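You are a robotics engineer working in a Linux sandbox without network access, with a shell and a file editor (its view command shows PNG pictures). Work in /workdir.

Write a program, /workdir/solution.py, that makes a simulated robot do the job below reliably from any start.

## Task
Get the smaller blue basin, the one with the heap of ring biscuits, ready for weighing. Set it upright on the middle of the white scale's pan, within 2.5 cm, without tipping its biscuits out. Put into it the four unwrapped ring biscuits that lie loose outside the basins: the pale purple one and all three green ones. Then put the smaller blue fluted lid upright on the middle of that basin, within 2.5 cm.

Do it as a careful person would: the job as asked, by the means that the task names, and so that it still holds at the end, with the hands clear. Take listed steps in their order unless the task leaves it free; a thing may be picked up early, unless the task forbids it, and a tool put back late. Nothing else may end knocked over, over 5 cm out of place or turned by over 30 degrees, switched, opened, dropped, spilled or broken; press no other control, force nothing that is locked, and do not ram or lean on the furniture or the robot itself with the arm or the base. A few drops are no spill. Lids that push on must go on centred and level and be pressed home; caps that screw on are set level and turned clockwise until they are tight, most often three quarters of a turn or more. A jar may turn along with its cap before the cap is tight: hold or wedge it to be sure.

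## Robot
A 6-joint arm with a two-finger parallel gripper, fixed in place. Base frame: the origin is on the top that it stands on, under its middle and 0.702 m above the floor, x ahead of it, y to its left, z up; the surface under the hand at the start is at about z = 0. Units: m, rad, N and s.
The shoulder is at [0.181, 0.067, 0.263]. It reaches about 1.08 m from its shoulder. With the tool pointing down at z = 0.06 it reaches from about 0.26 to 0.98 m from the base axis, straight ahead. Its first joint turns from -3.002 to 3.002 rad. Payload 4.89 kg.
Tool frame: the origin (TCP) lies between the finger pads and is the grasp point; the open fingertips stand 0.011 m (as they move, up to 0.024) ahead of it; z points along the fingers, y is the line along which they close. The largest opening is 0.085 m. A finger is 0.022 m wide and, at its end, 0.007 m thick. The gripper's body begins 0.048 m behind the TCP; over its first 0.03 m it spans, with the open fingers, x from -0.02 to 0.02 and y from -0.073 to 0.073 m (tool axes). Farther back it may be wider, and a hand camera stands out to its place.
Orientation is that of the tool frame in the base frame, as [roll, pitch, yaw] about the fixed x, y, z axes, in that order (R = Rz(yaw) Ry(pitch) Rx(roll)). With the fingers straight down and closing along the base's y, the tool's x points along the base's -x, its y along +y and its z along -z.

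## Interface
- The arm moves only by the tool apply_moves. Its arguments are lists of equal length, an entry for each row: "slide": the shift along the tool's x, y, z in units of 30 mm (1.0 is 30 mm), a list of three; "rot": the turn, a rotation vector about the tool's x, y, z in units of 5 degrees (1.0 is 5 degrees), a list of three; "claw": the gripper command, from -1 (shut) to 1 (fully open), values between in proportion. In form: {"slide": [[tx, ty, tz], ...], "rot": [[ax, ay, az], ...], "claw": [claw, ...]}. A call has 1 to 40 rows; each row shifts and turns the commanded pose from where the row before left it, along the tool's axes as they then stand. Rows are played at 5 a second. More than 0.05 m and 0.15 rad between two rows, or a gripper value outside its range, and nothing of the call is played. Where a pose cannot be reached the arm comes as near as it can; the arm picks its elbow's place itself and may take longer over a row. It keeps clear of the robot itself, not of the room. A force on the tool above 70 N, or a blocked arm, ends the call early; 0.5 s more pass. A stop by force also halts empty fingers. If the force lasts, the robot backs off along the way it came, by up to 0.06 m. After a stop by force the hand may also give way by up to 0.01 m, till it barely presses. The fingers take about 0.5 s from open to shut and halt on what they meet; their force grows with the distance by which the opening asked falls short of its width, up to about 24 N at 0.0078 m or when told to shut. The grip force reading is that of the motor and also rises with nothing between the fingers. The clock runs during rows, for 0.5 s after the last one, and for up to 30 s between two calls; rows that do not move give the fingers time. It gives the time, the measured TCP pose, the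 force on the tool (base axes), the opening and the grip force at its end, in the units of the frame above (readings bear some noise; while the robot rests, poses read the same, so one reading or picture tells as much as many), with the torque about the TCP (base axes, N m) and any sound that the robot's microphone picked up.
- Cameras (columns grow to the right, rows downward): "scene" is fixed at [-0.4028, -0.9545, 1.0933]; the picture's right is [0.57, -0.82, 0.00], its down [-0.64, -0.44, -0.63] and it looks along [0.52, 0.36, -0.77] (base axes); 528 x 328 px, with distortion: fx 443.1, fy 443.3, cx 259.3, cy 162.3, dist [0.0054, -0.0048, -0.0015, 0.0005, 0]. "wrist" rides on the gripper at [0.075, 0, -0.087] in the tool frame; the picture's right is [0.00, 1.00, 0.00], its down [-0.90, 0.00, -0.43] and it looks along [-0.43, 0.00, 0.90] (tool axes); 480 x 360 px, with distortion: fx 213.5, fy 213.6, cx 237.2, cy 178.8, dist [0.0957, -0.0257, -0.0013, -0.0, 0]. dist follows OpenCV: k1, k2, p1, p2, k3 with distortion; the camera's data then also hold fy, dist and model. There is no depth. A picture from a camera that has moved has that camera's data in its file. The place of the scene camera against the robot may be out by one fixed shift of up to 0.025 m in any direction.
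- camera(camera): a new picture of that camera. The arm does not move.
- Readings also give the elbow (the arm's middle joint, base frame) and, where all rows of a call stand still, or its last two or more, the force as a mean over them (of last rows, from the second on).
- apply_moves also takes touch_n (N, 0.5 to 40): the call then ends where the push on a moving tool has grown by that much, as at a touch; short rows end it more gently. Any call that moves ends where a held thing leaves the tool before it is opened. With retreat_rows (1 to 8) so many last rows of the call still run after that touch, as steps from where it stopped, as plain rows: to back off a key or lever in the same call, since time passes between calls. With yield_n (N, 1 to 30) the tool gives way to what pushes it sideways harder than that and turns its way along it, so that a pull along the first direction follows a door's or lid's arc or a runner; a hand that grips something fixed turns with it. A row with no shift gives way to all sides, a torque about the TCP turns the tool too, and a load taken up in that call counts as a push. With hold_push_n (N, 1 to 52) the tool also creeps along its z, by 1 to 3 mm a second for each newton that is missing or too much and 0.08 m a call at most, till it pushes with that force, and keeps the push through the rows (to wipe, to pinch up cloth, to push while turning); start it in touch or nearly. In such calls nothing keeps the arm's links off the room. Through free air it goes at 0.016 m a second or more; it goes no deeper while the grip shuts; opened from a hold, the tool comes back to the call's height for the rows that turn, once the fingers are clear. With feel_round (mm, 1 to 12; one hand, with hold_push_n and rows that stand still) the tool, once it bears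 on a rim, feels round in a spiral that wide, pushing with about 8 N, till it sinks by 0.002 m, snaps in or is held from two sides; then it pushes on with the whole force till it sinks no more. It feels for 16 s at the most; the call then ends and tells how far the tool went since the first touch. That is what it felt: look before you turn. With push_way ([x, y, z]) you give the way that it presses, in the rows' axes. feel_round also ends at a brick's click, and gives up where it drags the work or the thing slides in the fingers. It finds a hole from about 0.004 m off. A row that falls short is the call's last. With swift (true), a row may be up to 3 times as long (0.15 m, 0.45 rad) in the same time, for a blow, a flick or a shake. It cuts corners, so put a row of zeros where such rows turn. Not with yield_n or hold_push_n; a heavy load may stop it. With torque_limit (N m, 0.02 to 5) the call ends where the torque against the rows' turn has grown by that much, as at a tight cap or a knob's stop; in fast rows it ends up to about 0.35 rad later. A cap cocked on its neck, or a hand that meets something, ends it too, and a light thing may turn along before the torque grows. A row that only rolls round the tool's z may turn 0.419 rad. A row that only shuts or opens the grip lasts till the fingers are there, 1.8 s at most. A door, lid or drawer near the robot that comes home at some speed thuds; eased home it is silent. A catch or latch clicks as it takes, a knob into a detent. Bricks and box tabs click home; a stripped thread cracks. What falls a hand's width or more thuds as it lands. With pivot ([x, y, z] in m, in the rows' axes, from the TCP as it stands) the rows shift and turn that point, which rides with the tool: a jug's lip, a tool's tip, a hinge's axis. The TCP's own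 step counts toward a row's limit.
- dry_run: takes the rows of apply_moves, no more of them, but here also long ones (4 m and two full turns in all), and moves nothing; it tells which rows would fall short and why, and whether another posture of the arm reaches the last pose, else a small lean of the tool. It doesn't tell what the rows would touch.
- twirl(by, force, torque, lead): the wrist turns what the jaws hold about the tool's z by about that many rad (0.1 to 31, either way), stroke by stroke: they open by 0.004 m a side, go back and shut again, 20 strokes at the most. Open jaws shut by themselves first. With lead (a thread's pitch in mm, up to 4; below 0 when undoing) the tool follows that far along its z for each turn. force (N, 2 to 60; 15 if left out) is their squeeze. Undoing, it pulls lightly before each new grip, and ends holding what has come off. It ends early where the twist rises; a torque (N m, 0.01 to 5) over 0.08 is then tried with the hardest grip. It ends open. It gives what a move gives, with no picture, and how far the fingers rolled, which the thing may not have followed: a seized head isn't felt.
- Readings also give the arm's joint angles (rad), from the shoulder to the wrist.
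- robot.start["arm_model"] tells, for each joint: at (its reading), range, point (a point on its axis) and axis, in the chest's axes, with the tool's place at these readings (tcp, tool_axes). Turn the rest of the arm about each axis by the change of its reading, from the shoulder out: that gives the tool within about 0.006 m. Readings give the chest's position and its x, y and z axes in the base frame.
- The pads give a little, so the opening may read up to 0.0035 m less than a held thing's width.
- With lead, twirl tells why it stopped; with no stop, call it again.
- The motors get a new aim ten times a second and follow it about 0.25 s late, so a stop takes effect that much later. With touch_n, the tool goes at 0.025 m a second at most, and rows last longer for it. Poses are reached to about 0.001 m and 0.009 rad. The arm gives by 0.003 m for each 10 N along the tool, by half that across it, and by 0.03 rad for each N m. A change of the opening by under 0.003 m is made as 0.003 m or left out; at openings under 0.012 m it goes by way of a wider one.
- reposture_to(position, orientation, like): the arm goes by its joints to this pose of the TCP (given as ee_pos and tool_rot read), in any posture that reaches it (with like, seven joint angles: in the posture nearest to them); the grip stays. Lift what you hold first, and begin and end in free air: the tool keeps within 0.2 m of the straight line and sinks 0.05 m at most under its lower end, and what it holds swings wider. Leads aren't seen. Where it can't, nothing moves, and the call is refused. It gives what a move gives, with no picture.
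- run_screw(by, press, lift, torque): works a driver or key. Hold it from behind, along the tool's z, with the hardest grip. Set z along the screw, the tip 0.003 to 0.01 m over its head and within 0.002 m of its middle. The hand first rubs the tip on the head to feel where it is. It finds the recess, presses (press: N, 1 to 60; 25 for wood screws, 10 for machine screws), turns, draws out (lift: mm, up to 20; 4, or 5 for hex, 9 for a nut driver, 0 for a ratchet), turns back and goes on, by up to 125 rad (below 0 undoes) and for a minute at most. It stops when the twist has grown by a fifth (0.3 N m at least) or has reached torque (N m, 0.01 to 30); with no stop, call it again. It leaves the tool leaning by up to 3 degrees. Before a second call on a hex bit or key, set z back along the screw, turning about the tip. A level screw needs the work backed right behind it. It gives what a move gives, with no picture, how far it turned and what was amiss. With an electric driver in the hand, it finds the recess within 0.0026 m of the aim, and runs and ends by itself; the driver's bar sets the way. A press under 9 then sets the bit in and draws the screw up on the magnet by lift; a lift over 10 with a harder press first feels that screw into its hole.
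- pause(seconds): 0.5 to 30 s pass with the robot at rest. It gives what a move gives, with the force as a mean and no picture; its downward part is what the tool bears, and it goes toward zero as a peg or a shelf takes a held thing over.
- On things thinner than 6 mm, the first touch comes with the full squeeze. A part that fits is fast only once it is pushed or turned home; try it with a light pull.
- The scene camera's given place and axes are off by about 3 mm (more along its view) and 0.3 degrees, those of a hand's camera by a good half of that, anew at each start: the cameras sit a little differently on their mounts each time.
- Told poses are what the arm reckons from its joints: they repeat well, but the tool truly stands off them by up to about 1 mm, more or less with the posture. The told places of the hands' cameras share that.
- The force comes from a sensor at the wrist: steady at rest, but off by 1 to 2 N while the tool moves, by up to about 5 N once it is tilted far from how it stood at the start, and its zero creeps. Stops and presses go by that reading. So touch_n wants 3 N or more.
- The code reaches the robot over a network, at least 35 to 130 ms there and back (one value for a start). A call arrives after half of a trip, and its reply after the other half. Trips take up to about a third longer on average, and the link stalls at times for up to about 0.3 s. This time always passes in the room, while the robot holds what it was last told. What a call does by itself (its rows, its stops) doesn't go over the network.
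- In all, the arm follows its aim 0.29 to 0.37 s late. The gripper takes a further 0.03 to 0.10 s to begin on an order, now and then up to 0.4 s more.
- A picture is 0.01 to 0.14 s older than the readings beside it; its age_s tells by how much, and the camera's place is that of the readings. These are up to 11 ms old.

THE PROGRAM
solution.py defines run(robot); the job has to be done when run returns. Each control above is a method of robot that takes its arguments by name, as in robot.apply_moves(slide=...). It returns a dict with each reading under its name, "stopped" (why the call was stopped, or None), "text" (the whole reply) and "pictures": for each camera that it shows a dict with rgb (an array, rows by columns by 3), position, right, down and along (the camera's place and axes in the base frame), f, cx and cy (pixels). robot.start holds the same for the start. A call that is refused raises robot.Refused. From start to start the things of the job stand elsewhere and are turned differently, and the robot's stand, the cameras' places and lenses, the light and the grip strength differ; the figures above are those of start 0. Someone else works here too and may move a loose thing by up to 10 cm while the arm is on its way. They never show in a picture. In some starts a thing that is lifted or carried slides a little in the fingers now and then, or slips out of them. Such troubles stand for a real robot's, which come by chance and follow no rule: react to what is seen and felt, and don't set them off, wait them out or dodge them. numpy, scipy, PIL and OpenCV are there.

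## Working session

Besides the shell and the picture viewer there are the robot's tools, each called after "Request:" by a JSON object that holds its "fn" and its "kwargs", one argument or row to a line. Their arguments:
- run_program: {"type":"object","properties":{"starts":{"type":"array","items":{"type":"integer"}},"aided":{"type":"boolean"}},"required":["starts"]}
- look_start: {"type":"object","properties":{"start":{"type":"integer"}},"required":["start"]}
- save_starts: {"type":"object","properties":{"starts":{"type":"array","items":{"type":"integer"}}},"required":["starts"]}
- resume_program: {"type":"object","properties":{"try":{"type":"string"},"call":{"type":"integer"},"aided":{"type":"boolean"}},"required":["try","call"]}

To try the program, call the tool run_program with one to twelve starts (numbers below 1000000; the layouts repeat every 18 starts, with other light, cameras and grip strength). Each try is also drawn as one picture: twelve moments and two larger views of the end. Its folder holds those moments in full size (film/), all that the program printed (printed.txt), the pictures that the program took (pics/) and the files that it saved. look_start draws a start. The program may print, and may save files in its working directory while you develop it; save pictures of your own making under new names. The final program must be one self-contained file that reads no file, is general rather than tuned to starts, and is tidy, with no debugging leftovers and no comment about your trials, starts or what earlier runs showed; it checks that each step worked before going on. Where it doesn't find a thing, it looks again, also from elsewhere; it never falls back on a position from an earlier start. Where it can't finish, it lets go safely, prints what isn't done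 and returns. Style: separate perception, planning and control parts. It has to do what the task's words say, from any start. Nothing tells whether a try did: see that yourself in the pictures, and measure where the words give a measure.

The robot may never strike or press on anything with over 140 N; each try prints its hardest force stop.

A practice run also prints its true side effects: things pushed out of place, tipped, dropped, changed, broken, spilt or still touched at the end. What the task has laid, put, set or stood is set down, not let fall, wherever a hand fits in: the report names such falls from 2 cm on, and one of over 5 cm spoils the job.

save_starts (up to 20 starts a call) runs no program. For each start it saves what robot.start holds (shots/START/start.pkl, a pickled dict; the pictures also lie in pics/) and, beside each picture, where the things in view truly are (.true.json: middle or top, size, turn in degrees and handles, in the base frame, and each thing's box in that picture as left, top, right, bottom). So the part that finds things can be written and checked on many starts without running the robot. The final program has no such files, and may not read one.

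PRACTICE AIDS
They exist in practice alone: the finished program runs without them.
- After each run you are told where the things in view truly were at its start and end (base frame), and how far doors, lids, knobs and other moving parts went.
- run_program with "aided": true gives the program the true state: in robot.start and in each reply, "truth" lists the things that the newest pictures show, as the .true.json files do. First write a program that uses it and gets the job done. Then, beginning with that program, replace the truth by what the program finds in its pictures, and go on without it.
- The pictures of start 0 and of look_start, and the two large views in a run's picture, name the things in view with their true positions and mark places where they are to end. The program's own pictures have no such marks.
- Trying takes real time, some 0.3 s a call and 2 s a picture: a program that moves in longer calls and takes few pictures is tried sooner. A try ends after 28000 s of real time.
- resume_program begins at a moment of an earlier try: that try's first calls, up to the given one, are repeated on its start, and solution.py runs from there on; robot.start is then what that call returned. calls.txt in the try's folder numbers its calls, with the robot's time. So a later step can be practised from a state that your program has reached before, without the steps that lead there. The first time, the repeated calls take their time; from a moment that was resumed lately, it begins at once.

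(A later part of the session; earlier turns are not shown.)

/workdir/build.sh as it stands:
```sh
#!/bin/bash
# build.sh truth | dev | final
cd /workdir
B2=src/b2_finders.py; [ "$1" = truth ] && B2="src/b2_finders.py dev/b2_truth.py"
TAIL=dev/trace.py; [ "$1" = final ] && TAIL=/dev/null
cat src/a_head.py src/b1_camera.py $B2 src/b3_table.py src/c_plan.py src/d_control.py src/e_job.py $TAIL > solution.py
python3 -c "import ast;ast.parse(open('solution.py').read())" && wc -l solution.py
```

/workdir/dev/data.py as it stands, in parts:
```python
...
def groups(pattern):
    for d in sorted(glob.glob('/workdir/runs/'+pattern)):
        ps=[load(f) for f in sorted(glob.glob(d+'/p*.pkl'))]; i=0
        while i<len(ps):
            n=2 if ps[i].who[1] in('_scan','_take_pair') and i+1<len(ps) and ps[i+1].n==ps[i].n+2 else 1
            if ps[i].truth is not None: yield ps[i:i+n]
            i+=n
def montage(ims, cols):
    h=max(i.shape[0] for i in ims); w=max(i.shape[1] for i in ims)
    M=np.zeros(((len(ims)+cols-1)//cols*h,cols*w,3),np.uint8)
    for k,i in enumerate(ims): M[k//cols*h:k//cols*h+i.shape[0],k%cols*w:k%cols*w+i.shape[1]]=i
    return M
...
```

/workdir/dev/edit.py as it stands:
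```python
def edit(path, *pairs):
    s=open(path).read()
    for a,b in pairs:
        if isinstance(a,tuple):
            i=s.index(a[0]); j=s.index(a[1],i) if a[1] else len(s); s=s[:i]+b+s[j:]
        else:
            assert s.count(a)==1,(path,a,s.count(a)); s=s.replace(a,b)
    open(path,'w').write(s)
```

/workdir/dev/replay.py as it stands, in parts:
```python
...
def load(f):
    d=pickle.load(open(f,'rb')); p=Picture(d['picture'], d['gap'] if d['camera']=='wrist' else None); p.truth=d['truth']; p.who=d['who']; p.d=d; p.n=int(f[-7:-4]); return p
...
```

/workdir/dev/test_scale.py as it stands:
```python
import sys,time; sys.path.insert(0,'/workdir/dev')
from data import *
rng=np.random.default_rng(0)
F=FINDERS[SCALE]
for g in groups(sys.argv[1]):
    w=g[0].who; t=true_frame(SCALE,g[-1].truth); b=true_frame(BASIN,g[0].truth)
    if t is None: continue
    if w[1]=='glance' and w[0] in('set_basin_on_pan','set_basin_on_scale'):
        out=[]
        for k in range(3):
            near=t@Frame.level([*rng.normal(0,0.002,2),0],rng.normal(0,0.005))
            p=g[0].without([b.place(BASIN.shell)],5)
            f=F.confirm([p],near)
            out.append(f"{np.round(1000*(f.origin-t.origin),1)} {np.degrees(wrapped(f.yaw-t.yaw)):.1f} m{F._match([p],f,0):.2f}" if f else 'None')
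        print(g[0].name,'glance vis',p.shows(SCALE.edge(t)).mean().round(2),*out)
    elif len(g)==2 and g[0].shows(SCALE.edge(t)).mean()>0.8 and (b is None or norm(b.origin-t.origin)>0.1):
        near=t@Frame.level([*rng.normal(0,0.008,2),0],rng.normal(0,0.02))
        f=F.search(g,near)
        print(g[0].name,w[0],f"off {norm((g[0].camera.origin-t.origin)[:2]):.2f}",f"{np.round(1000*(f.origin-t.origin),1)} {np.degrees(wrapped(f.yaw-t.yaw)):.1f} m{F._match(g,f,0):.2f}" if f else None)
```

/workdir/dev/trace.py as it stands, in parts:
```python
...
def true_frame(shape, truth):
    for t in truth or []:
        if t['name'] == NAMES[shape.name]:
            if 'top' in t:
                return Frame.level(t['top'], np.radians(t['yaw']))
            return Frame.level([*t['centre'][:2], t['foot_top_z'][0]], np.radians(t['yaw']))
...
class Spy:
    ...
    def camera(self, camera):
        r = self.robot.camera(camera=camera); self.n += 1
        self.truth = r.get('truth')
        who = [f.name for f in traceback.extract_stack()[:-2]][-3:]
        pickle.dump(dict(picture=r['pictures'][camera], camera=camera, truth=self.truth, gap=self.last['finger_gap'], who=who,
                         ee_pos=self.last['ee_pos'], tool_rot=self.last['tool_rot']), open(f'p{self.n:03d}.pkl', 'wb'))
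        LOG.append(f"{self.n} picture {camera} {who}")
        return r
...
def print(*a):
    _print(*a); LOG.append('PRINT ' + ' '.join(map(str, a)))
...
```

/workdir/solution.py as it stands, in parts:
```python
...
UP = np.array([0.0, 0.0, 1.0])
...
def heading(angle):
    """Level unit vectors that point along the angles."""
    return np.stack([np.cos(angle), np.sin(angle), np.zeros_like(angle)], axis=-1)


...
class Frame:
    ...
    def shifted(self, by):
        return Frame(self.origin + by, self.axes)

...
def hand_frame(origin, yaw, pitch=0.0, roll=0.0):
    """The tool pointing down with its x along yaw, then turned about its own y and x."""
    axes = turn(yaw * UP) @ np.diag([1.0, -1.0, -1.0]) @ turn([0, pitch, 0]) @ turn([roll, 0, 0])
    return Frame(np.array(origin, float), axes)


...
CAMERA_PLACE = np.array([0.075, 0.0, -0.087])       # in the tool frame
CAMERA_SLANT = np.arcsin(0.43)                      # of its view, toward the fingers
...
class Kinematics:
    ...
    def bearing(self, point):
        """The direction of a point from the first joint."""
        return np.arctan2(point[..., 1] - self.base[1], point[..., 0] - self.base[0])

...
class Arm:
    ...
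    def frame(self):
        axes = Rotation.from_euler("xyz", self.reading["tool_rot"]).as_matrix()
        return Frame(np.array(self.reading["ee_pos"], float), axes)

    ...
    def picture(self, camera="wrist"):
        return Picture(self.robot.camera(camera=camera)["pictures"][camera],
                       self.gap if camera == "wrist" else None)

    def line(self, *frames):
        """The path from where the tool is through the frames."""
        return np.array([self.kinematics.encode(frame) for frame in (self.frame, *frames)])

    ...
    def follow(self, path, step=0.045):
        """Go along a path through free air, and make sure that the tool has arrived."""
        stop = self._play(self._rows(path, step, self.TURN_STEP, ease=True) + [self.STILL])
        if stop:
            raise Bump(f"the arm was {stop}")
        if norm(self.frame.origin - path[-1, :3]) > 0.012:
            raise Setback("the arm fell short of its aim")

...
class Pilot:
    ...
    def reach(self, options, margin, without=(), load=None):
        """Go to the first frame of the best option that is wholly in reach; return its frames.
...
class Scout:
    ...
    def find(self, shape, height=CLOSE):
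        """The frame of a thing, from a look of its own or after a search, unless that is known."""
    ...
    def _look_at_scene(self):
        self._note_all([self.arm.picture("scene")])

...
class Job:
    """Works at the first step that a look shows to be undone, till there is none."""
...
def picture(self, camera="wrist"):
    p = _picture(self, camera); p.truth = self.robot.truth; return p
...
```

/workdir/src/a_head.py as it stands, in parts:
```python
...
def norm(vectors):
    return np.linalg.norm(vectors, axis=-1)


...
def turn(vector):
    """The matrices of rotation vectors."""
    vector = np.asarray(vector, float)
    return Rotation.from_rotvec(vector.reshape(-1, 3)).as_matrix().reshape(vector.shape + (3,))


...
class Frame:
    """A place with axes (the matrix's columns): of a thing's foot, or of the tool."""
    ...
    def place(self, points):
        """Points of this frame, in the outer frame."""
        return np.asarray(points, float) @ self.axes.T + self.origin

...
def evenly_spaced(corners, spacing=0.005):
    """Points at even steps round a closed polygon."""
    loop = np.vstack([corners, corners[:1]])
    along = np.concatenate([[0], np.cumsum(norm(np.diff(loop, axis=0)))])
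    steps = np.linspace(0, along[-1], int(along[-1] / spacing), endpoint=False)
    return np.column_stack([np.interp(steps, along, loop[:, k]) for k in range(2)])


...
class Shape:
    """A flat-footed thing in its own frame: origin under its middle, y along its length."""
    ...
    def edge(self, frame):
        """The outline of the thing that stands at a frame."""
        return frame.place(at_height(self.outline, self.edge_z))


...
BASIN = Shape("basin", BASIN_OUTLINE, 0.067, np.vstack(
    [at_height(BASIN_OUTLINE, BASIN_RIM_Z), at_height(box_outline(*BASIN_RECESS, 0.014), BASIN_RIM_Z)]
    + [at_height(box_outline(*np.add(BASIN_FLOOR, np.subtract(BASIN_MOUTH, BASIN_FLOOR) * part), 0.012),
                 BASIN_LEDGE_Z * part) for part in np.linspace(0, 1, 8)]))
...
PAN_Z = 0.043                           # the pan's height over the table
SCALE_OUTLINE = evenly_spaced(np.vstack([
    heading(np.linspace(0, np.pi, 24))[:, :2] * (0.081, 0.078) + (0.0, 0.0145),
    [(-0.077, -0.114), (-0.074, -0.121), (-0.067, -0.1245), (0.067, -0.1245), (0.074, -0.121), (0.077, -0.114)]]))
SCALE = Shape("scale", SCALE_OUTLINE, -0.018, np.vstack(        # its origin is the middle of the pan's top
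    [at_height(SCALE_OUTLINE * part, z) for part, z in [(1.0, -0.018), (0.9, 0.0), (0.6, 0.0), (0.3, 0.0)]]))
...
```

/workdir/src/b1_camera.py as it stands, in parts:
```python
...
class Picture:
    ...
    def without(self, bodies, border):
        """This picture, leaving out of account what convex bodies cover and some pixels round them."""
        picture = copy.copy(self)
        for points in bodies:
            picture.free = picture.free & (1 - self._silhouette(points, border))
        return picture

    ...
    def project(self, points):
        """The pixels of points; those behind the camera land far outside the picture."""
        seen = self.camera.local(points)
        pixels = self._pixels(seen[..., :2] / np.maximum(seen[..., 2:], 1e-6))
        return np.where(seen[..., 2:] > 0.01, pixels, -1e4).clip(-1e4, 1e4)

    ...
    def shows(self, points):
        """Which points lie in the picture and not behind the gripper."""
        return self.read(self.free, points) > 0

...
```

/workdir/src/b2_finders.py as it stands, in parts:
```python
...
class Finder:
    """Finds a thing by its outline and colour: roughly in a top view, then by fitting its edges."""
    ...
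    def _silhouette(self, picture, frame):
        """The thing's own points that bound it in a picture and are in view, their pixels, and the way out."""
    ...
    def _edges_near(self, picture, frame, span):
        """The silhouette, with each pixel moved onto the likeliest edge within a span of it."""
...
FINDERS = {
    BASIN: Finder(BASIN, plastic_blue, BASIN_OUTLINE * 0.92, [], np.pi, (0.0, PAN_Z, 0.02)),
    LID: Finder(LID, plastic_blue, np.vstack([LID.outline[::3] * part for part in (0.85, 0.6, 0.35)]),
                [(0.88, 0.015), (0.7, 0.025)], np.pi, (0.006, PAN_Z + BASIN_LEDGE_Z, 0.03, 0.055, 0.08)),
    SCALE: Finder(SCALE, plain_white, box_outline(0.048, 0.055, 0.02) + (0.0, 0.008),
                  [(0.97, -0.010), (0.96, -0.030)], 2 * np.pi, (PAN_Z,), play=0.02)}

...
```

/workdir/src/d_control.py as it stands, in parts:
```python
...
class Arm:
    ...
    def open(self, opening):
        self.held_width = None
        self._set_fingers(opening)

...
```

View /tmp/m.png

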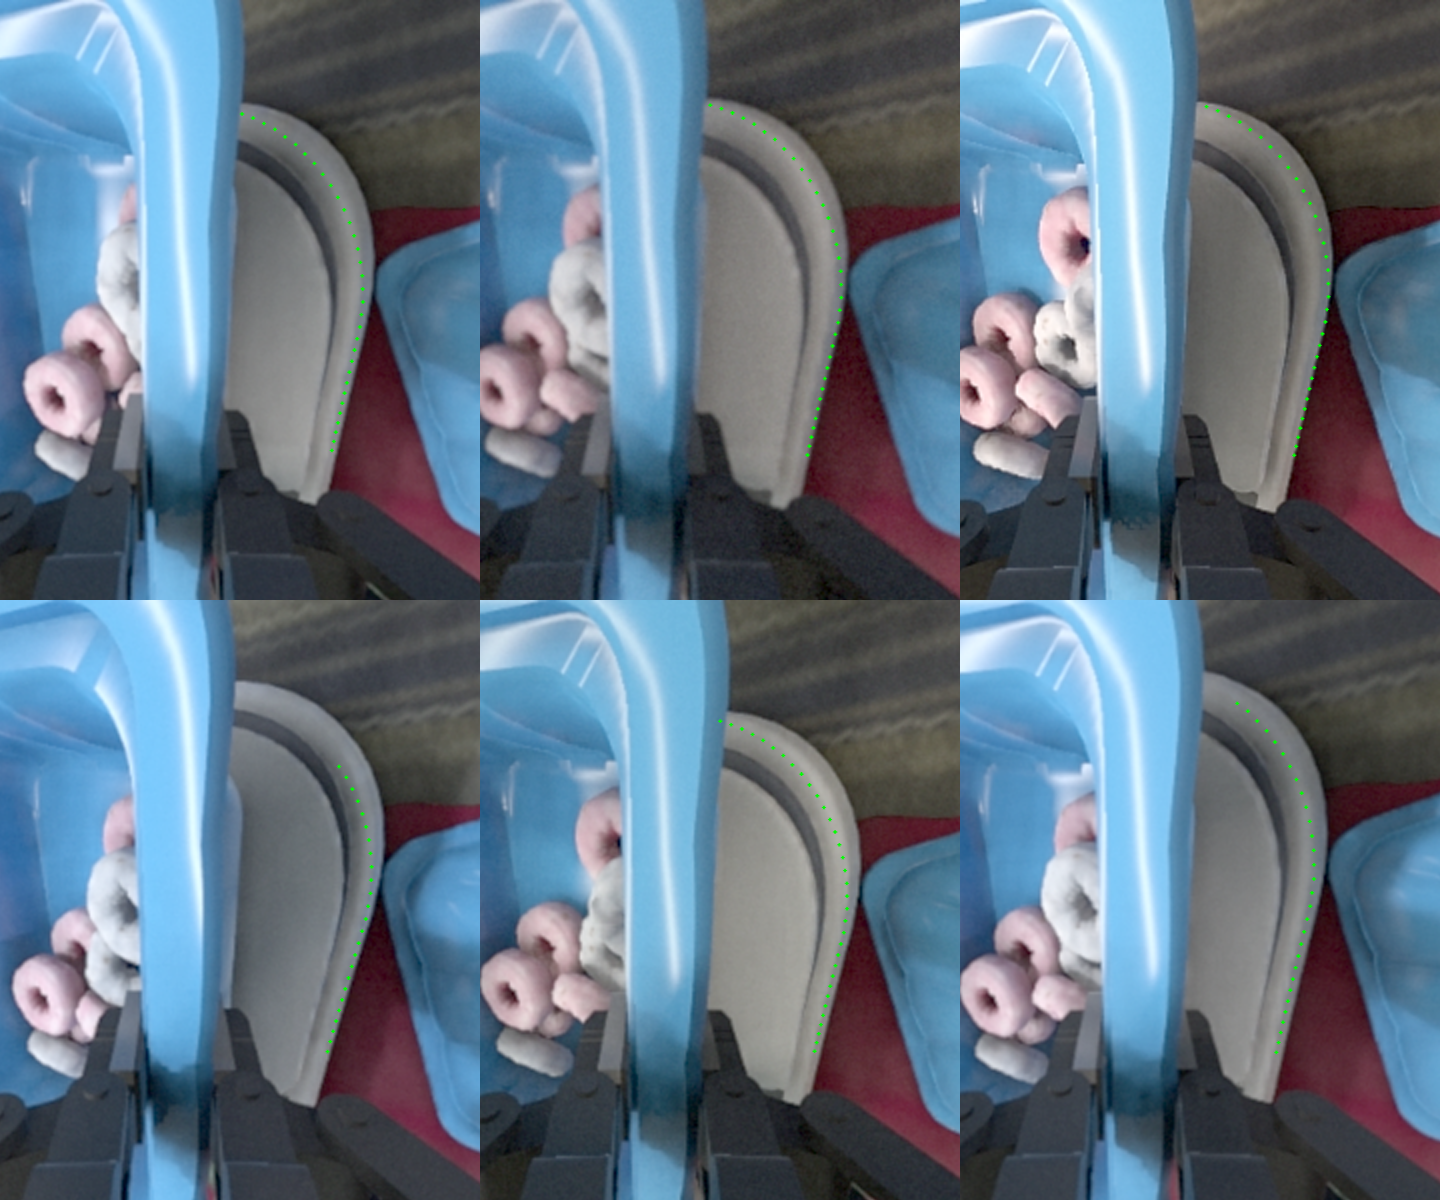

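```bash
cd /workdir && python3 - <<'E'
import json,pickle,numpy as np
for k in range(18):
    T=json.load(open(f'shots/{k}/pics/000_scene.true.json'))['things']
    s=pickle.load(open(f'shots/{k}/start.pkl','rb'))
    out=[]
    for t in T:
        if t['name'] in('digital scale','scale pan','small serving basin','small fluted lid'):
            out.append((t['name'][-5:],t.get('size'),(t.get('top') or t.get('centre'))[2]))
    w=s['pictures']['wrist']
    print(k,out,round(w['f'],1),np.round(w['dist'][:2],3))
E
```

```text
0 [('basin', [0.163, 0.244, 0.068], 0.034), ('e pan', [0.128, 0.128], 0.043), ('d lid', [0.128, 0.188, 0.043], 0.028)] 213.5 [ 0.096 -0.026]
1 [('basin', [0.163, 0.244, 0.068], 0.034), ('e pan', [0.128, 0.128], 0.043), ('d lid', [0.128, 0.188, 0.043], 0.028)] 213.5 [ 0.096 -0.026]
2 [('basin', [0.163, 0.244, 0.068], 0.034), ('e pan', [0.128, 0.128], 0.043), ('d lid', [0.128, 0.188, 0.043], 0.028)] 213.5 [ 0.096 -0.026]
3 [('basin', [0.163, 0.244, 0.068], 0.034), ('e pan', [0.128, 0.128], 0.043), ('d lid', [0.128, 0.188, 0.043], 0.028)] 213.5 [ 0.096 -0.026]
4 [('basin', [0.163, 0.244, 0.068], 0.034), ('e pan', [0.128, 0.128], 0.043), ('d lid', [0.128, 0.188, 0.043], 0.028)] 213.5 [ 0.096 -0.026]
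5 [('basin', [0.163, 0.244, 0.068], 0.034), ('e pan', [0.128, 0.128], 0.043), ('d lid', [0.128, 0.188, 0.043], 0.028)] 213.5 [ 0.096 -0.026]
6 [('basin', [0.163, 0.244, 0.068], 0.034), ('e pan', [0.128, 0.128], 0.043), ('d lid', [0.128, 0.188, 0.043], 0.028)] 213.5 [ 0.096 -0.026]
7 [('basin', [0.163, 0.244, 0.068], 0.034), ('e pan', [0.128, 0.128], 0.043), ('d lid', [0.128, 0.188, 0.043], 0.028)] 213.5 [ 0.096 -0.026]
8 [('basin', [0.163, 0.244, 0.068], 0.034), ('e pan', [0.128, 0.128], 0.043), ('d lid', [0.128, 0.188, 0.043], 0.028)] 213.5 [ 0.096 -0.026]
9 [('basin', [0.163, 0.244, 0.068], 0.034), ('e pan', [0.128, 0.128], 0.043), ('d lid', [0.128, 0.188, 0.043], 0.028)] 213.5 [ 0.096 -0.026]
10 [('basin', [0.163, 0.244, 0.068], 0.034), ('e pan', [0.128, 0.128], 0.043), ('d lid', [0.128, 0.188, 0.043], 0.028)] 213.5 [ 0.096 -0.026]
11 [('basin', [0.163, 0.244, 0.068], 0.034), ('e pan', [0.128, 0.128], 0.043), ('d lid', [0.128, 0.188, 0.043], 0.028)] 213.5 [ 0.096 -0.026]
12 [('basin', [0.163, 0.244, 0.068], 0.034), ('e pan', [0.128, 0.128], 0.043), ('d lid', [0.128, 0.188, 0.043], 0.028)] 213.5 [ 0.096 -0.026]
13 [('basin', [0.163, 0.244, 0.068], 0.034), ('e pan', [0.128, 0.128], 0.043), ('d lid', [0.128, 0.188, 0.043], 0.028)] 213.5 [ 0.096 -0.026]
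14 [('basin', [0.163, 0.244, 0.068], 0.034), ('e pan', [0.128, 0.128], 0.043), ('d lid', [0.128, 0.188, 0.043], 0.028)] 213.5 [ 0.096 -0.026]
15 [('basin', [0.163, 0.244, 0.068], 0.034), ('e pan', [0.128, 0.128], 0.043), ('d lid', [0.128, 0.188, 0.043], 0.028)] 213.5 [ 0.096 -0.026]
16 [('basin', [0.163, 0.244, 0.068], 0.034), ('e pan', [0.128, 0.128], 0.043), ('d lid', [0.128, 0.188, 0.043], 0.028)] 213.5 [ 0.096 -0.026]
17 [('basin', [0.163, 0.244, 0.068], 0.034), ('e pan', [0.128, 0.128], 0.043), ('d lid', [0.128, 0.188, 0.043], 0.028)] 213.5 [ 0.096 -0.026]
```

```bash
cd /workdir && cat > /tmp/v.py <<'E'
import sys; sys.path.insert(0,'/workdir/dev')
from data import *
F=FINDERS[SCALE]; ims=[]
p=load('/workdir/runs/012_start17/p006.pkl')
print([t for t in p.truth if 'scale' in t['name']])
c=[]
for g in groups('0[01]*'):
    t=true_frame(SCALE,g[-1].truth); b=true_frame(BASIN,g[0].truth)
    if t is None or (b is not None and norm((b.origin-t.origin)[:2])<0.15): continue
    p=g[0]
    if p.cam=='wrist' and p.shows(SCALE.edge(t)).mean()>0.6 and norm(p.camera.origin-t.origin)<0.36: c.append((norm(p.camera.origin-t.origin),p,t))
c.sort(key=lambda x:x[0]); print(len(c),[(round(d,2),p.name) for d,p,t in c[:40]])
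for d,p,t in c[::max(1,len(c)//6)][:6]:
    im=(255*(p.rgb[:,:,::-1]/255.)**0.8).astype(np.uint8).copy()
    im=cv2.resize(im,None,fx=2.5,fy=2.5,interpolation=cv2.INTER_CUBIC)
    for x in F._silhouette(p,t)[1]: cv2.circle(im,tuple(int((2.5*v+.75)*16) for v in x),16,(0,255,0),-1,cv2.LINE_AA,4)
    x,y=(p.project(t.place([0,-0.015,0]))*2.5).astype(int); x=np.clip(x,260,940); y=np.clip(y,260,640)
    ims.append(im[y-260:y+260,x-260:x+260])
cv2.imwrite('/tmp/m.png',montage(ims,3))
E
python3 /tmp/v.py
```

```text
[{'name': 'scale pan', 'top': [0.195, -0.836, 0.043], 'size': [0.128, 0.128], 'yaw': 16.0}]
0 []Traceback (most recent call last):
  File "/tmp/v.py", line 19, in <module>
    cv2.imwrite('/tmp/m.png',montage(ims,3))
                             ~~~~~~~^^^^^^^
  File "/workdir/dev/data.py", line 22, in montage
    h=max(i.shape[0] for i in ims); w=max(i.shape[1] for i in ims)
ValueError: max() iterable argument is empty
```

View /tmp/m.png

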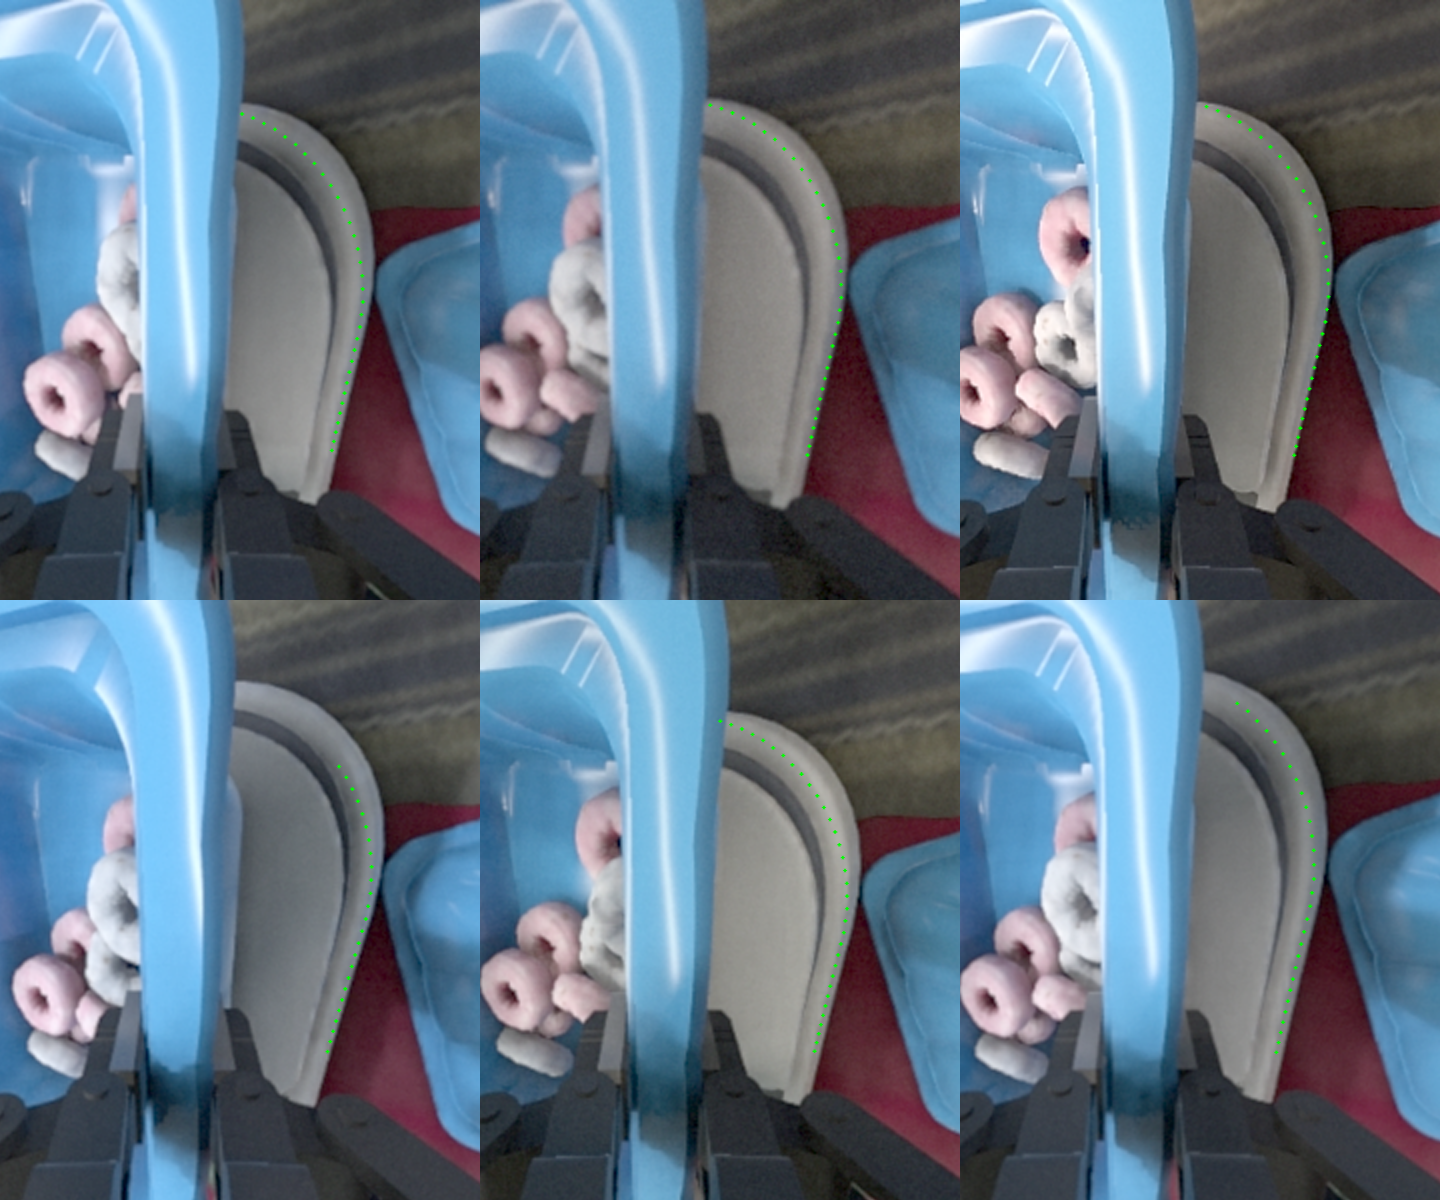

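```bash
cd /workdir && ./build.sh dev && cat >> solution.py <<'E'
def _run(robot):
    job=Job(robot); s=job.scout
    s._look_at_scene()
    s.arm.follow(s.arm.line(s.arm.frame.shifted(UP*(0.4-s.arm.frame.origin[2]))))
    f=s.find(SCALE,s.HIGH)
    for k in range(6):
        for slant,h in ((0,0.27),(35,0.24)) if k%2 else ((15,0.25),):
            yaw=s.planner.kinematics.bearing(f.origin)+np.pi+np.radians(-150+60*k); sl=np.radians(slant)
            fr=hand_frame(np.zeros(3),yaw,CAMERA_SLANT-np.radians(13)-sl)
            fr=fr.shifted(f.origin+h*(np.tan(sl)*heading(yaw)+UP)-fr.place(CAMERA_PLACE))
            try:
                s.pilot.reach([(0,[fr])],0.04); s.arm.picture()
            except Setback as e: print(k,slant,e)
E
```

```text
1690 solution.py
```

Request:
{"fn": "run_program", "kwargs": {
  "starts": [7,0,3],
  "aided": true
}}

```text
start 7: the program ran to its end; ended at 48 s after 31 calls; force stops 0; side effects: none; picture: runs/014_start7/film.png
truly, at the start (base frame, m): small serving basin middle [0.355, -0.019, 0.034], turned -180.0 degrees; scale pan top [0.479, -0.453, 0.043], turned 61.0 degrees; ring biscuit middle [0.5, -0.03, 0.007], turned 180.0 degrees; ring biscuit middle [0.534, 0.061, 0.008], turned -91.0 degrees; ring biscuit middle [0.243, -0.568, 0.014], turned 71.0 degrees; ring biscuit middle [0.478, 0.162, 0.008], turned -86.0 degrees; small fluted lid middle [0.553, -0.28, 0.028], turned 177.0 degrees; lid middle [0.82, 0.08, 0.059], turned -90.0 degrees; ring biscuit middle [0.382, 0.012, 0.025], turned 126.0 degrees; ring biscuit middle [0.378, 0.028, 0.011], turned 174.0 degrees; ring biscuit middle [0.37, -0.038, 0.03], turned -166.0 degrees; ring biscuit middle [0.372, -0.015, 0.017], turned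 -73.0 degrees
truly, at the end (base frame, m): small serving basin middle [0.355, -0.019, 0.034], turned -180.0 degrees; scale pan top [0.479, -0.453, 0.043], turned 61.0 degrees; ring biscuit middle [0.5, -0.03, 0.007], turned 180.0 degrees; ring biscuit middle [0.534, 0.061, 0.008], turned -91.0 degrees; ring biscuit middle [0.243, -0.568, 0.014], turned 71.0 degrees; ring biscuit middle [0.478, 0.162, 0.008], turned -86.0 degrees; small fluted lid middle [0.553, -0.28, 0.028], turned 177.0 degrees; digital scale middle [0.493, -0.461, 0.024], turned 61.0 degrees; scale tare key middle [0.584, -0.452, 0.033], slid to -0.0 (shut 0.0, open 0.002); scale power key middle [0.533, -0.543, 0.033], slid to -0.0 (shut 0.0, open 0.002); rubber scrap middle [0.367, -0.334, 0.008], turned 180.0 degrees; wallet flap middle [0.377, -0.565, 0.026], turned to -0.0 degrees (shut 0.0, open 175.0); paper receipt middle [0.354, -0.545, 0.019], its own corners [[0.37, -0.503, 0.019], [0.331, -0.507, 0.019], [0.338, -0.586, 0.019], [0.377, -0.583, 0.019]], 100% lying open; leather wallet middle [0.377, -0.569, 0.013], turned 177.0 degrees; ring biscuit packet middle [0.478, -0.63, 0.015], turned -171.0 degrees; ring biscuit packet middle [0.515, -0.651, 0.026], turned -126.0 degrees
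truly, parts that move: scale tare key slides from 0 (shut) to 2 (open) mm: -0 at the start, -0 to -0 on the way, -0 at the end; scale power key slides from 0 (shut) to 2 (open) mm: -0 at the start, -0 to -0 on the way, -0 at the end; wallet flap turns from 0 (shut) to 175 (open) degrees: -0 at the start, -0 to -0 on the way, -0 at the end
5 35 there is no clear way for the arm
calls 31 time 47.9 cpu 11.8

start 0: the program ran to its end; ended at 47 s after 29 calls; force stops 0; side effects: none; picture: runs/014_start0/film.png
truly, at the start (base frame, m): small serving basin middle [0.379, -0.406, 0.034], turned 135.0 degrees; scale pan top [0.16, -0.8, 0.043], turned 16.0 degrees; ring biscuit middle [0.578, -0.38, 0.007], turned -92.0 degrees; ring biscuit middle [0.674, -0.535, 0.008], turned -13.0 degrees; ring biscuit middle [0.187, -0.581, 0.014], turned 149.0 degrees; ring biscuit middle [0.478, -0.485, 0.008], turned 17.0 degrees; small fluted lid middle [0.335, -0.73, 0.028], turned 132.0 degrees; ring biscuit middle [0.42, -0.403, 0.025], turned 81.0 degrees; ring biscuit middle [0.376, -0.429, 0.03], turned 149.0 degrees; ring biscuit middle [0.394, -0.415, 0.017], turned -118.0 degrees; ring biscuit middle [0.349, -0.404, 0.026], turned -145.0 degrees; ring biscuit middle [0.428, -0.388, 0.011], turned 129.0 degrees; ring biscuit middle [0.369, -0.397, 0.011], turned -74.0 degrees; ring biscuit middle [0.361, -0.452, 0.011], turned -28.0 degrees; ring biscuit middle [0.317, -0.427, 0.019], turned -38.0 degrees; ring biscuit middle [0.335, -0.412, 0.011], turned 32.0 degrees
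truly, at the end (base frame, m): small serving basin middle [0.379, -0.406, 0.034], turned 135.0 degrees; scale pan top [0.16, -0.8, 0.043], turned 16.0 degrees; ring biscuit middle [0.187, -0.581, 0.014], turned 149.0 degrees; ring biscuit middle [0.478, -0.485, 0.008], turned 17.0 degrees; small fluted lid middle [0.335, -0.73, 0.028], turned 132.0 degrees; digital scale middle [0.164, -0.815, 0.024], turned 16.0 degrees; scale tare key middle [0.235, -0.874, 0.033], slid to -0.0 (shut 0.0, open 0.002); rubber scrap middle [0.165, -0.637, 0.008], turned 135.0 degrees; scale power key middle [0.135, -0.902, 0.033], slid to -0.0 (shut 0.0, open 0.002); wallet flap middle [0.009, -0.807, 0.026], turned to -0.0 degrees (shut 0.0, open 175.0); paper receipt middle [0.007, -0.777, 0.019], its own corners [[0.048, -0.759, 0.019], [0.017, -0.733, 0.019], [-0.035, -0.795, 0.019], [-0.004, -0.82, 0.019]], 100% lying open; leather wallet middle [0.005, -0.81, 0.013], turned 132.0 degrees; ring biscuit packet middle [0.034, -0.925, 0.015], turned 144.0 degrees; ring biscuit packet middle [0.045, -0.965, 0.026], turned -171.0 degrees; ring biscuit packet middle [-0.038, -0.892, 0.023], turned 173.0 degrees; four-ring packet middle [0.406, -0.622, 0.012], turned 128.0 degrees
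truly, parts that move: scale tare key slides from 0 (shut) to 2 (open) mm: -0 at the start, -0 to -0 on the way, -0 at the end; scale power key slides from 0 (shut) to 2 (open) mm: -0 at the start, -0 to -0 on the way, -0 at the end; wallet flap turns from 0 (shut) to 175 (open) degrees: -0 at the start, -0 to -0 on the way, -0 at the end
3 0 there is no clear way for the arm
5 35 there is no clear way for the arm
calls 29 time 46.9 cpu 12.5

start 3: the program ran to its end; ended at 43 s after 28 calls; force stops 0; side effects: none; picture: runs/014_start3/film.png
truly, at the start (base frame, m): small serving basin middle [0.414, -0.442, 0.034], turned 135.0 degrees; scale pan top [0.195, -0.836, 0.043], turned 16.0 degrees; ring biscuit middle [0.484, -0.571, 0.007], turned 66.0 degrees; ring biscuit middle [0.767, -0.583, 0.008], turned -179.0 degrees; ring biscuit middle [0.081, -0.601, 0.014], turned -31.0 degrees; ring biscuit middle [0.541, -0.493, 0.008], turned -161.0 degrees; small fluted lid middle [0.371, -0.766, 0.028], turned 132.0 degrees; ring biscuit middle [0.412, -0.465, 0.03], turned 149.0 degrees; ring biscuit middle [0.384, -0.439, 0.026], turned -145.0 degrees; ring biscuit middle [0.455, -0.439, 0.025], turned 81.0 degrees; ring biscuit middle [0.43, -0.45, 0.017], turned -118.0 degrees; ring biscuit middle [0.404, -0.433, 0.011], turned -74.0 degrees; ring biscuit middle [0.464, -0.424, 0.011], turned 129.0 degrees; ring biscuit middle [0.352, -0.462, 0.019], turned -38.0 degrees; ring biscuit middle [0.37, -0.448, 0.011], turned 32.0 degrees; ring biscuit middle [0.396, -0.488, 0.011], turned -28.0 degrees
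truly, at the end (base frame, m): small serving basin middle [0.414, -0.442, 0.034], turned 135.0 degrees; scale pan top [0.195, -0.836, 0.043], turned 16.0 degrees; ring biscuit middle [0.484, -0.571, 0.007], turned 66.0 degrees; ring biscuit middle [0.767, -0.583, 0.008], turned -179.0 degrees; ring biscuit middle [0.081, -0.601, 0.014], turned -31.0 degrees; small fluted lid middle [0.371, -0.766, 0.028], turned 132.0 degrees; digital scale middle [0.199, -0.851, 0.024], turned 16.0 degrees; scale tare key middle [0.27, -0.909, 0.033], slid to -0.0 (shut 0.0, open 0.002); rubber scrap middle [0.2, -0.673, 0.008], turned 135.0 degrees; scale power key middle [0.17, -0.938, 0.033], slid to -0.0 (shut 0.0, open 0.002); wallet flap middle [0.044, -0.843, 0.026], turned to -0.0 degrees (shut 0.0, open 175.0); paper receipt middle [0.042, -0.812, 0.019], its own corners [[0.083, -0.794, 0.019], [0.052, -0.769, 0.019], [0.001, -0.83, 0.019], [0.031, -0.856, 0.019]], 100% lying open; leather wallet middle [0.04, -0.846, 0.013], turned 132.0 degrees; ring biscuit packet middle [0.069, -0.96, 0.015], turned 144.0 degrees; ring biscuit packet middle [-0.003, -0.927, 0.023], turned 173.0 degrees; four-ring packet middle [0.442, -0.657, 0.012], turned 128.0 degrees
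truly, parts that move: wallet flap turns from 0 (shut) to 175 (open) degrees: -0 at the start, -0 to -0 on the way, -0 at the end; scale power key slides from 0 (shut) to 2 (open) mm: -0 at the start, -0 to -0 on the way, -0 at the end; scale tare key slides from 0 (shut) to 2 (open) mm: -0 at the start, -0 to -0 on the way, -0 at the end
3 0 there is no clear way for the arm
5 35 there is no clear way for the arm
calls 28 time 43.2 cpu 11.5
```

```bash
cd /workdir && ./build.sh dev && sed -i "s/groups('0\[01\]\*')/groups('014*')/" /tmp/v.py && python3 /tmp/v.py | cut -c1-300
```

```text
1690 solution.py
[{'name': 'scale pan', 'top': [0.195, -0.836, 0.043], 'size': [0.128, 0.128], 'yaw': 16.0}]
22 [(np.float64(0.26), '014_start0/p011'), (np.float64(0.26), '014_start7/p019'), (np.float64(0.26), '014_start0/p026'), (np.float64(0.26), '014_start3/p025'), (np.float64(0.26), '014_start7/p028'), (np.float64(0.26), '014_start0/p020'), (np.float64(0.26), '014_start3/p019'), (np.float64(0.26), '014
```

View /tmp/m.png

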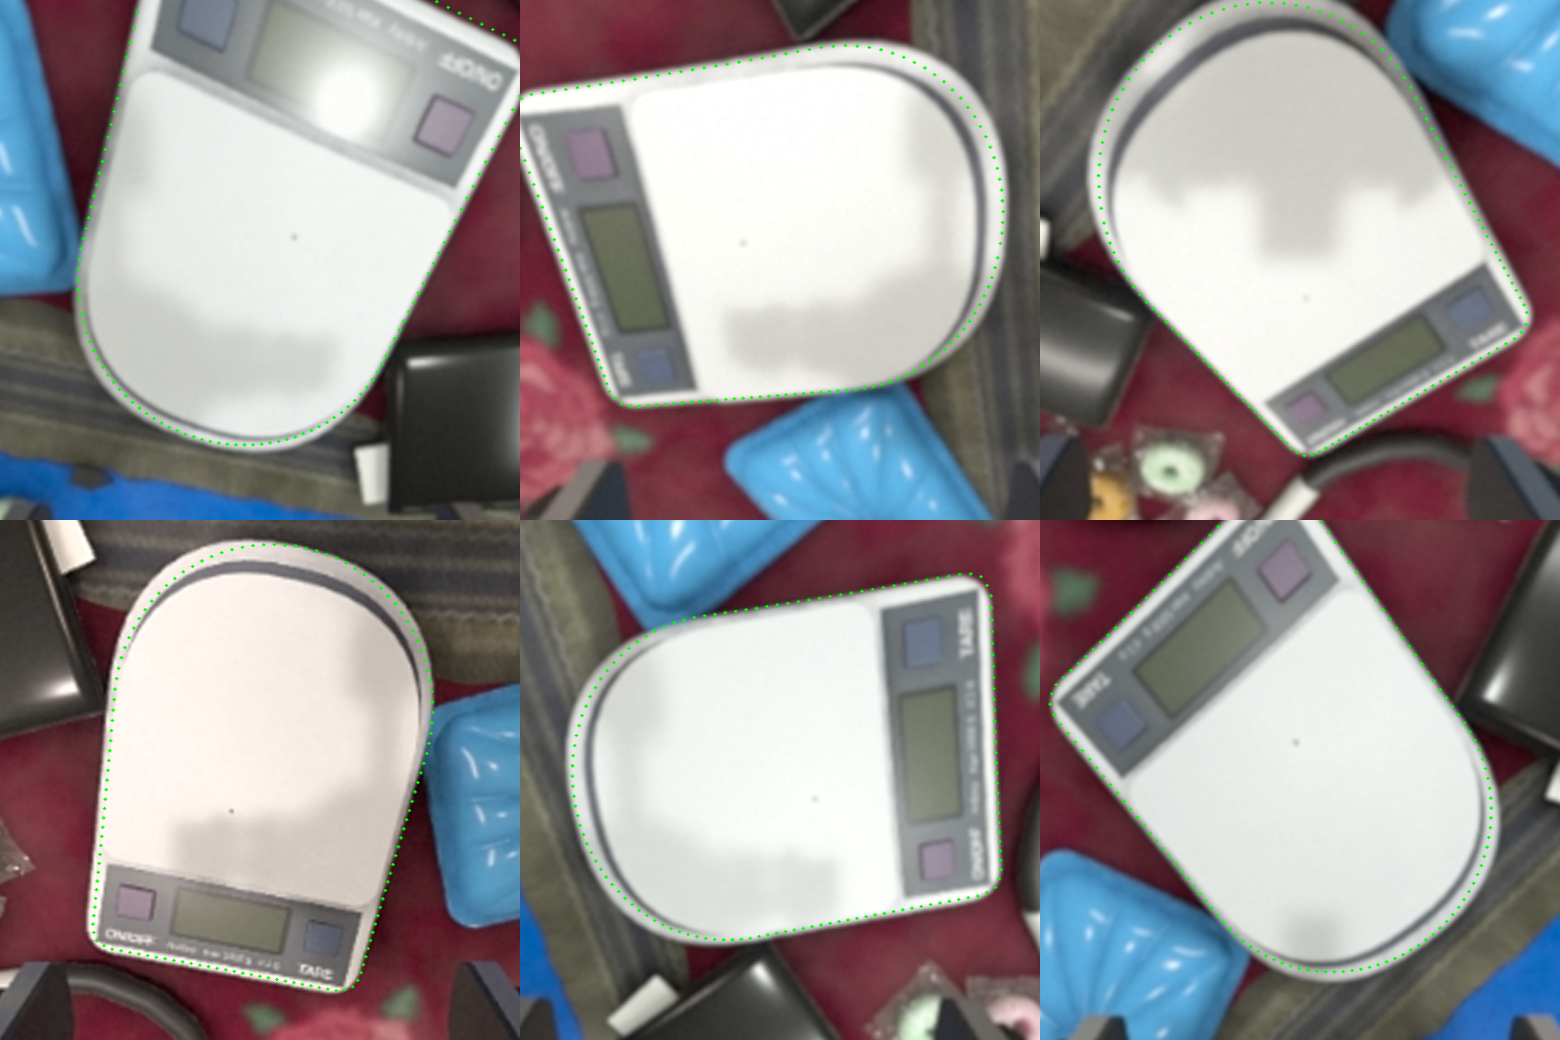

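```bash
cd /workdir && cat > dev/fit_scale.py <<'E'
import sys; sys.path.insert(0,'/workdir/dev')
from data import *
def outline(x):
    a,b,y0,w,y1=x[:5]
    pts=np.vstack([heading(np.linspace(0,np.pi,24))[:,:2]*(a,b)+(0,y0),[(-w,y1+.0105),(-w+.003,y1+.0035),(-w+.01,y1),(w-.01,y1),(w-.003,y1+.0035),(w,y1+.0105)]])
    loop=np.vstack([pts,pts[:1]]); al=np.concatenate([[0],np.cumsum(norm(np.diff(loop,axis=0)))]); st=np.linspace(0,al[-1],130,endpoint=False)
    return np.column_stack([np.interp(st,al,loop[:,k]) for k in range(2)])
def finder(x): return Finder(Shape('scale',outline(x),x[5],SCALE.shell),plain_white,FINDERS[SCALE].face,[(x[6],-0.010),(x[7],-0.032)],2*np.pi,(PAN_Z,))
P=[]
for g in list(groups('014*'))+list(groups('01[23]*')):
    for p in g:
        t=true_frame(SCALE,p.truth); b=true_frame(BASIN,p.truth)
        if t is None or p.cam!='wrist': continue
        if p.who[0]in('set_basin_on_scale','set_basin_on_pan') and p.who[1]=='glance': p=p.without([b.place(BASIN.shell)],8)
        elif b is not None and norm((b.origin-t.origin)[:2])<0.15: continue
        if p.shows(SCALE.edge(t)).mean()>0.15 and norm(p.camera.origin-t.origin)<0.55: P.append((p,t,p.camera,int(p.name.split('start')[1].split('/')[0])))
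starts=sorted({s for *_,s in P}); print(len(P),starts)
x=np.concatenate([[.081,.078,.0145,.077,-.1245,-.018,.97,.96],np.zeros(6*len(starts))])
def setcam(x):
    for p,t,c,s in P:
        k=8+6*starts.index(s); p.camera=c@Frame(x[k:k+3],turn(x[k+3:k+6]))
for span in (.007,.005,.003,.003):
    setcam(x); F=finder(x); T=[]
    for p,t,c,s in P:
        pts,pix,out=F._edges_near(p,t,span)
        idx=np.array([np.argmin(norm(F.contours-q).min(axis=0)) for q in pts]); T.append((idx,pix,out))
    def res(x):
        setcam(x); F=finder(x); r=[]
        for (p,t,c,s),(idx,pix,out) in zip(P,T):
            r.append(np.sum((p.project(t.place(F.contours[:,idx]))-pix)*out,axis=-1).max(axis=0))
        return np.concatenate(r+[(x[8:].reshape(-1,6)/([.001]*3+[.002]*3)).ravel()]*3)
    o=least_squares(res,x,loss='soft_l1',f_scale=.5,x_scale=np.concatenate([[1,1,1,1,1,1,10,10],np.tile([1,1,1,3,3,3],len(starts))]),max_nfev=15); x=o.x
    print(np.round(x[:8],4),np.median(abs(o.fun)))
for k,s in enumerate(starts): print(s,np.round(1000*x[8+6*k:11+6*k],1),np.round(np.degrees(x[11+6*k:14+6*k]),2))
E
python3 dev/fit_scale.py
```

```text
74 [0, 1, 3, 7, 8, 12, 15, 17]
[ 0.0817  0.0726  0.0212  0.0777 -0.1252 -0.0178  0.9695  0.9498] 0.33479791501729533
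[ 0.0817  0.0694  0.0246  0.0777 -0.1252 -0.0174  0.9707  0.9319] 0.2548115704826974
[ 0.0817  0.0689  0.0251  0.0777 -0.1252 -0.0174  0.9709  0.6817] 0.24467575337162284
[ 0.0817  0.0687  0.0253  0.0776 -0.1252 -0.0175  0.9709  0.9064] 0.24567953593116543
0 [ 0.9 -1.8 -2. ] [-0.2  -0.06 -0.17]
1 [-2.6 -4.6 -0.9] [-0.56  0.35 -0.1 ]
3 [-0.1  0.1  1.5] [-0.04 -0.06  0.08]
7 [-0.1  0.5  0.5] [ 0.16  0.3  -0.09]
8 [-2.6  0.1  0.3] [-0.18  0.23  0.03]
12 [ 1.4 -0.1 -0. ] [0.   0.23 0.02]
15 [-3.3  0.1 -1.7] [-0.37  0.58 -0.14]
17 [-1.3  0.4  0.6] [0.   0.47 0.16]
```

```bash
cd /workdir && python3 - <<'E'
import sys; sys.path.insert(0,'dev')
from edit import edit
edit('src/a_head.py',
(('SCALE_OUTLINE = evenly','SCALE = Shape('),'''SCALE_OUTLINE = evenly_spaced(np.vstack([
    heading(np.linspace(0, np.pi, 24))[:, :2] * (0.0817, 0.0687) + (0.0, 0.0253),
    [(-0.078, -0.115), (-0.075, -0.122), (-0.068, -0.125), (0.068, -0.125), (0.075, -0.122), (0.078, -0.115)]]))
'''))
edit('src/b2_finders.py',('(0.96, -0.030)','(0.94, -0.030)'))
E
./build.sh dev; sed -i 's/p=g\[0\].without/if norm((b.origin-t.origin)[:2])>0.05: break\n            p=g[0].without/; s/        print(g\[0\].name,.glance vis/        if out: print(g[0].name,\x27glance vis/' dev/test_scale.py; python3 dev/test_scale.py '01[023]_*'
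```

```text
1690 solution.py
012_start1/p006 find off 0.19 [-1.4  0.1  0. ] -0.0 m0.98
012_start1/p011 _overview off 0.19 [-0.3  0.8  0. ] -0.3 m0.98
012_start1/p239 glance vis 0.25 [ 0.3  3.5 -0. ] 0.3 m0.93 [ 0.2  3.6 -0. ] 0.3 m0.93 [ 0.2  3.7 -0. ] 0.2 m0.93
012_start12/p006 find off 0.03 [ 2.1 -3.3  0. ] 0.0 m0.98
012_start12/p016 _overview off 0.28 [ 1.4 -4.8 -0. ] 0.1 m0.99
012_start17/p006 find off 0.18 [-4.4 -1.9  0. ] 0.2 m0.98
012_start17/p011 _overview off 0.23 [-3.7 -0.4  0. ] -0.0 m0.98
012_start17/p016 _overview off 0.24 [-4.1 -1.9  0. ] 0.2 m0.98
012_start17/p054 glance vis 0.26 [-0.7  2.1 -0. ] 0.3 m0.98 [-0.7  2.1 -0. ] 0.4 m0.98 [-0.7  2.1 -0. ] 0.3 m0.98
012_start7/p006 find off 0.03 [-0.3 -3.4 -0. ] 0.1 m0.98
012_start7/p011 _overview off 0.16 [-0.3 -3.1 -0. ] -0.6 m0.98
012_start7/p026 _overview off 0.24 [-0.2 -3.2  0. ] -0.0 m0.97
012_start7/p048 glance vis 0.26 [-1.3 -0.1 -0. ] 0.5 m0.94 [-1.2 -0.1 -0. ] 0.5 m0.94 [-1.3 -0.1 -0. ] 0.6 m0.94
013_start1/p006 _check off 0.17 [-1.  -0.2 -0. ] 0.0 m0.98
013_start1/p011 _overview off 0.19 [-2.5  0.3 -0. ] 0.1 m0.98
013_start1/p041 glance vis 0.23 [ 1.1  2.8 -0. ] 0.3 m0.99 [ 1.1  2.8 -0. ] 0.4 m0.99 [ 1.1  2.8 -0. ] 0.3 m0.99
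013_start15/p006 _check off 0.09 [-3.9  4.4  0. ] -0.3 m0.98
013_start15/p011 _overview off 0.19 [-3.8  5.2  0. ] -0.3 m0.98
013_start15/p051 glance vis 0.19 [ 7.1  6.1 -0. ] 23.9 m0.87 [ 8.3  5.3 -0. ] 23.6 m0.85 [8.1 5.4 0. ] 23.6 m0.85
013_start7/p006 _check off 0.03 [-0.3 -3.1 -0. ] -0.1 m0.98
013_start7/p021 _overview off 0.37 [ 1.7 -4.1  0. ] 0.2 m0.97
013_start7/p056 glance vis 0.26 [-1.5 -0.1 -0. ] 0.3 m0.98 [-1.5 -0.2 -0. ] 0.3 m0.98 [-1.5 -0.1 -0. ] 0.3 m0.98
013_start8/p006 _check off 0.18 [-0.9  1.5 -0. ] 0.1 m0.98
013_start8/p016 _overview off 0.36 [-1.8  1.5 -0. ] -0.0 m0.97
013_start8/p021 _overview off 0.42 [-3.7 -0.3 -0. ] 0.8 m0.96
013_start8/p046 glance vis 0.26 [ 0.9  3.5 -0. ] 0.3 m0.89 [1.4 1.4 0. ] -0.1 m0.92 [ 0.7  4.3 -0. ] 0.2 m0.88
```

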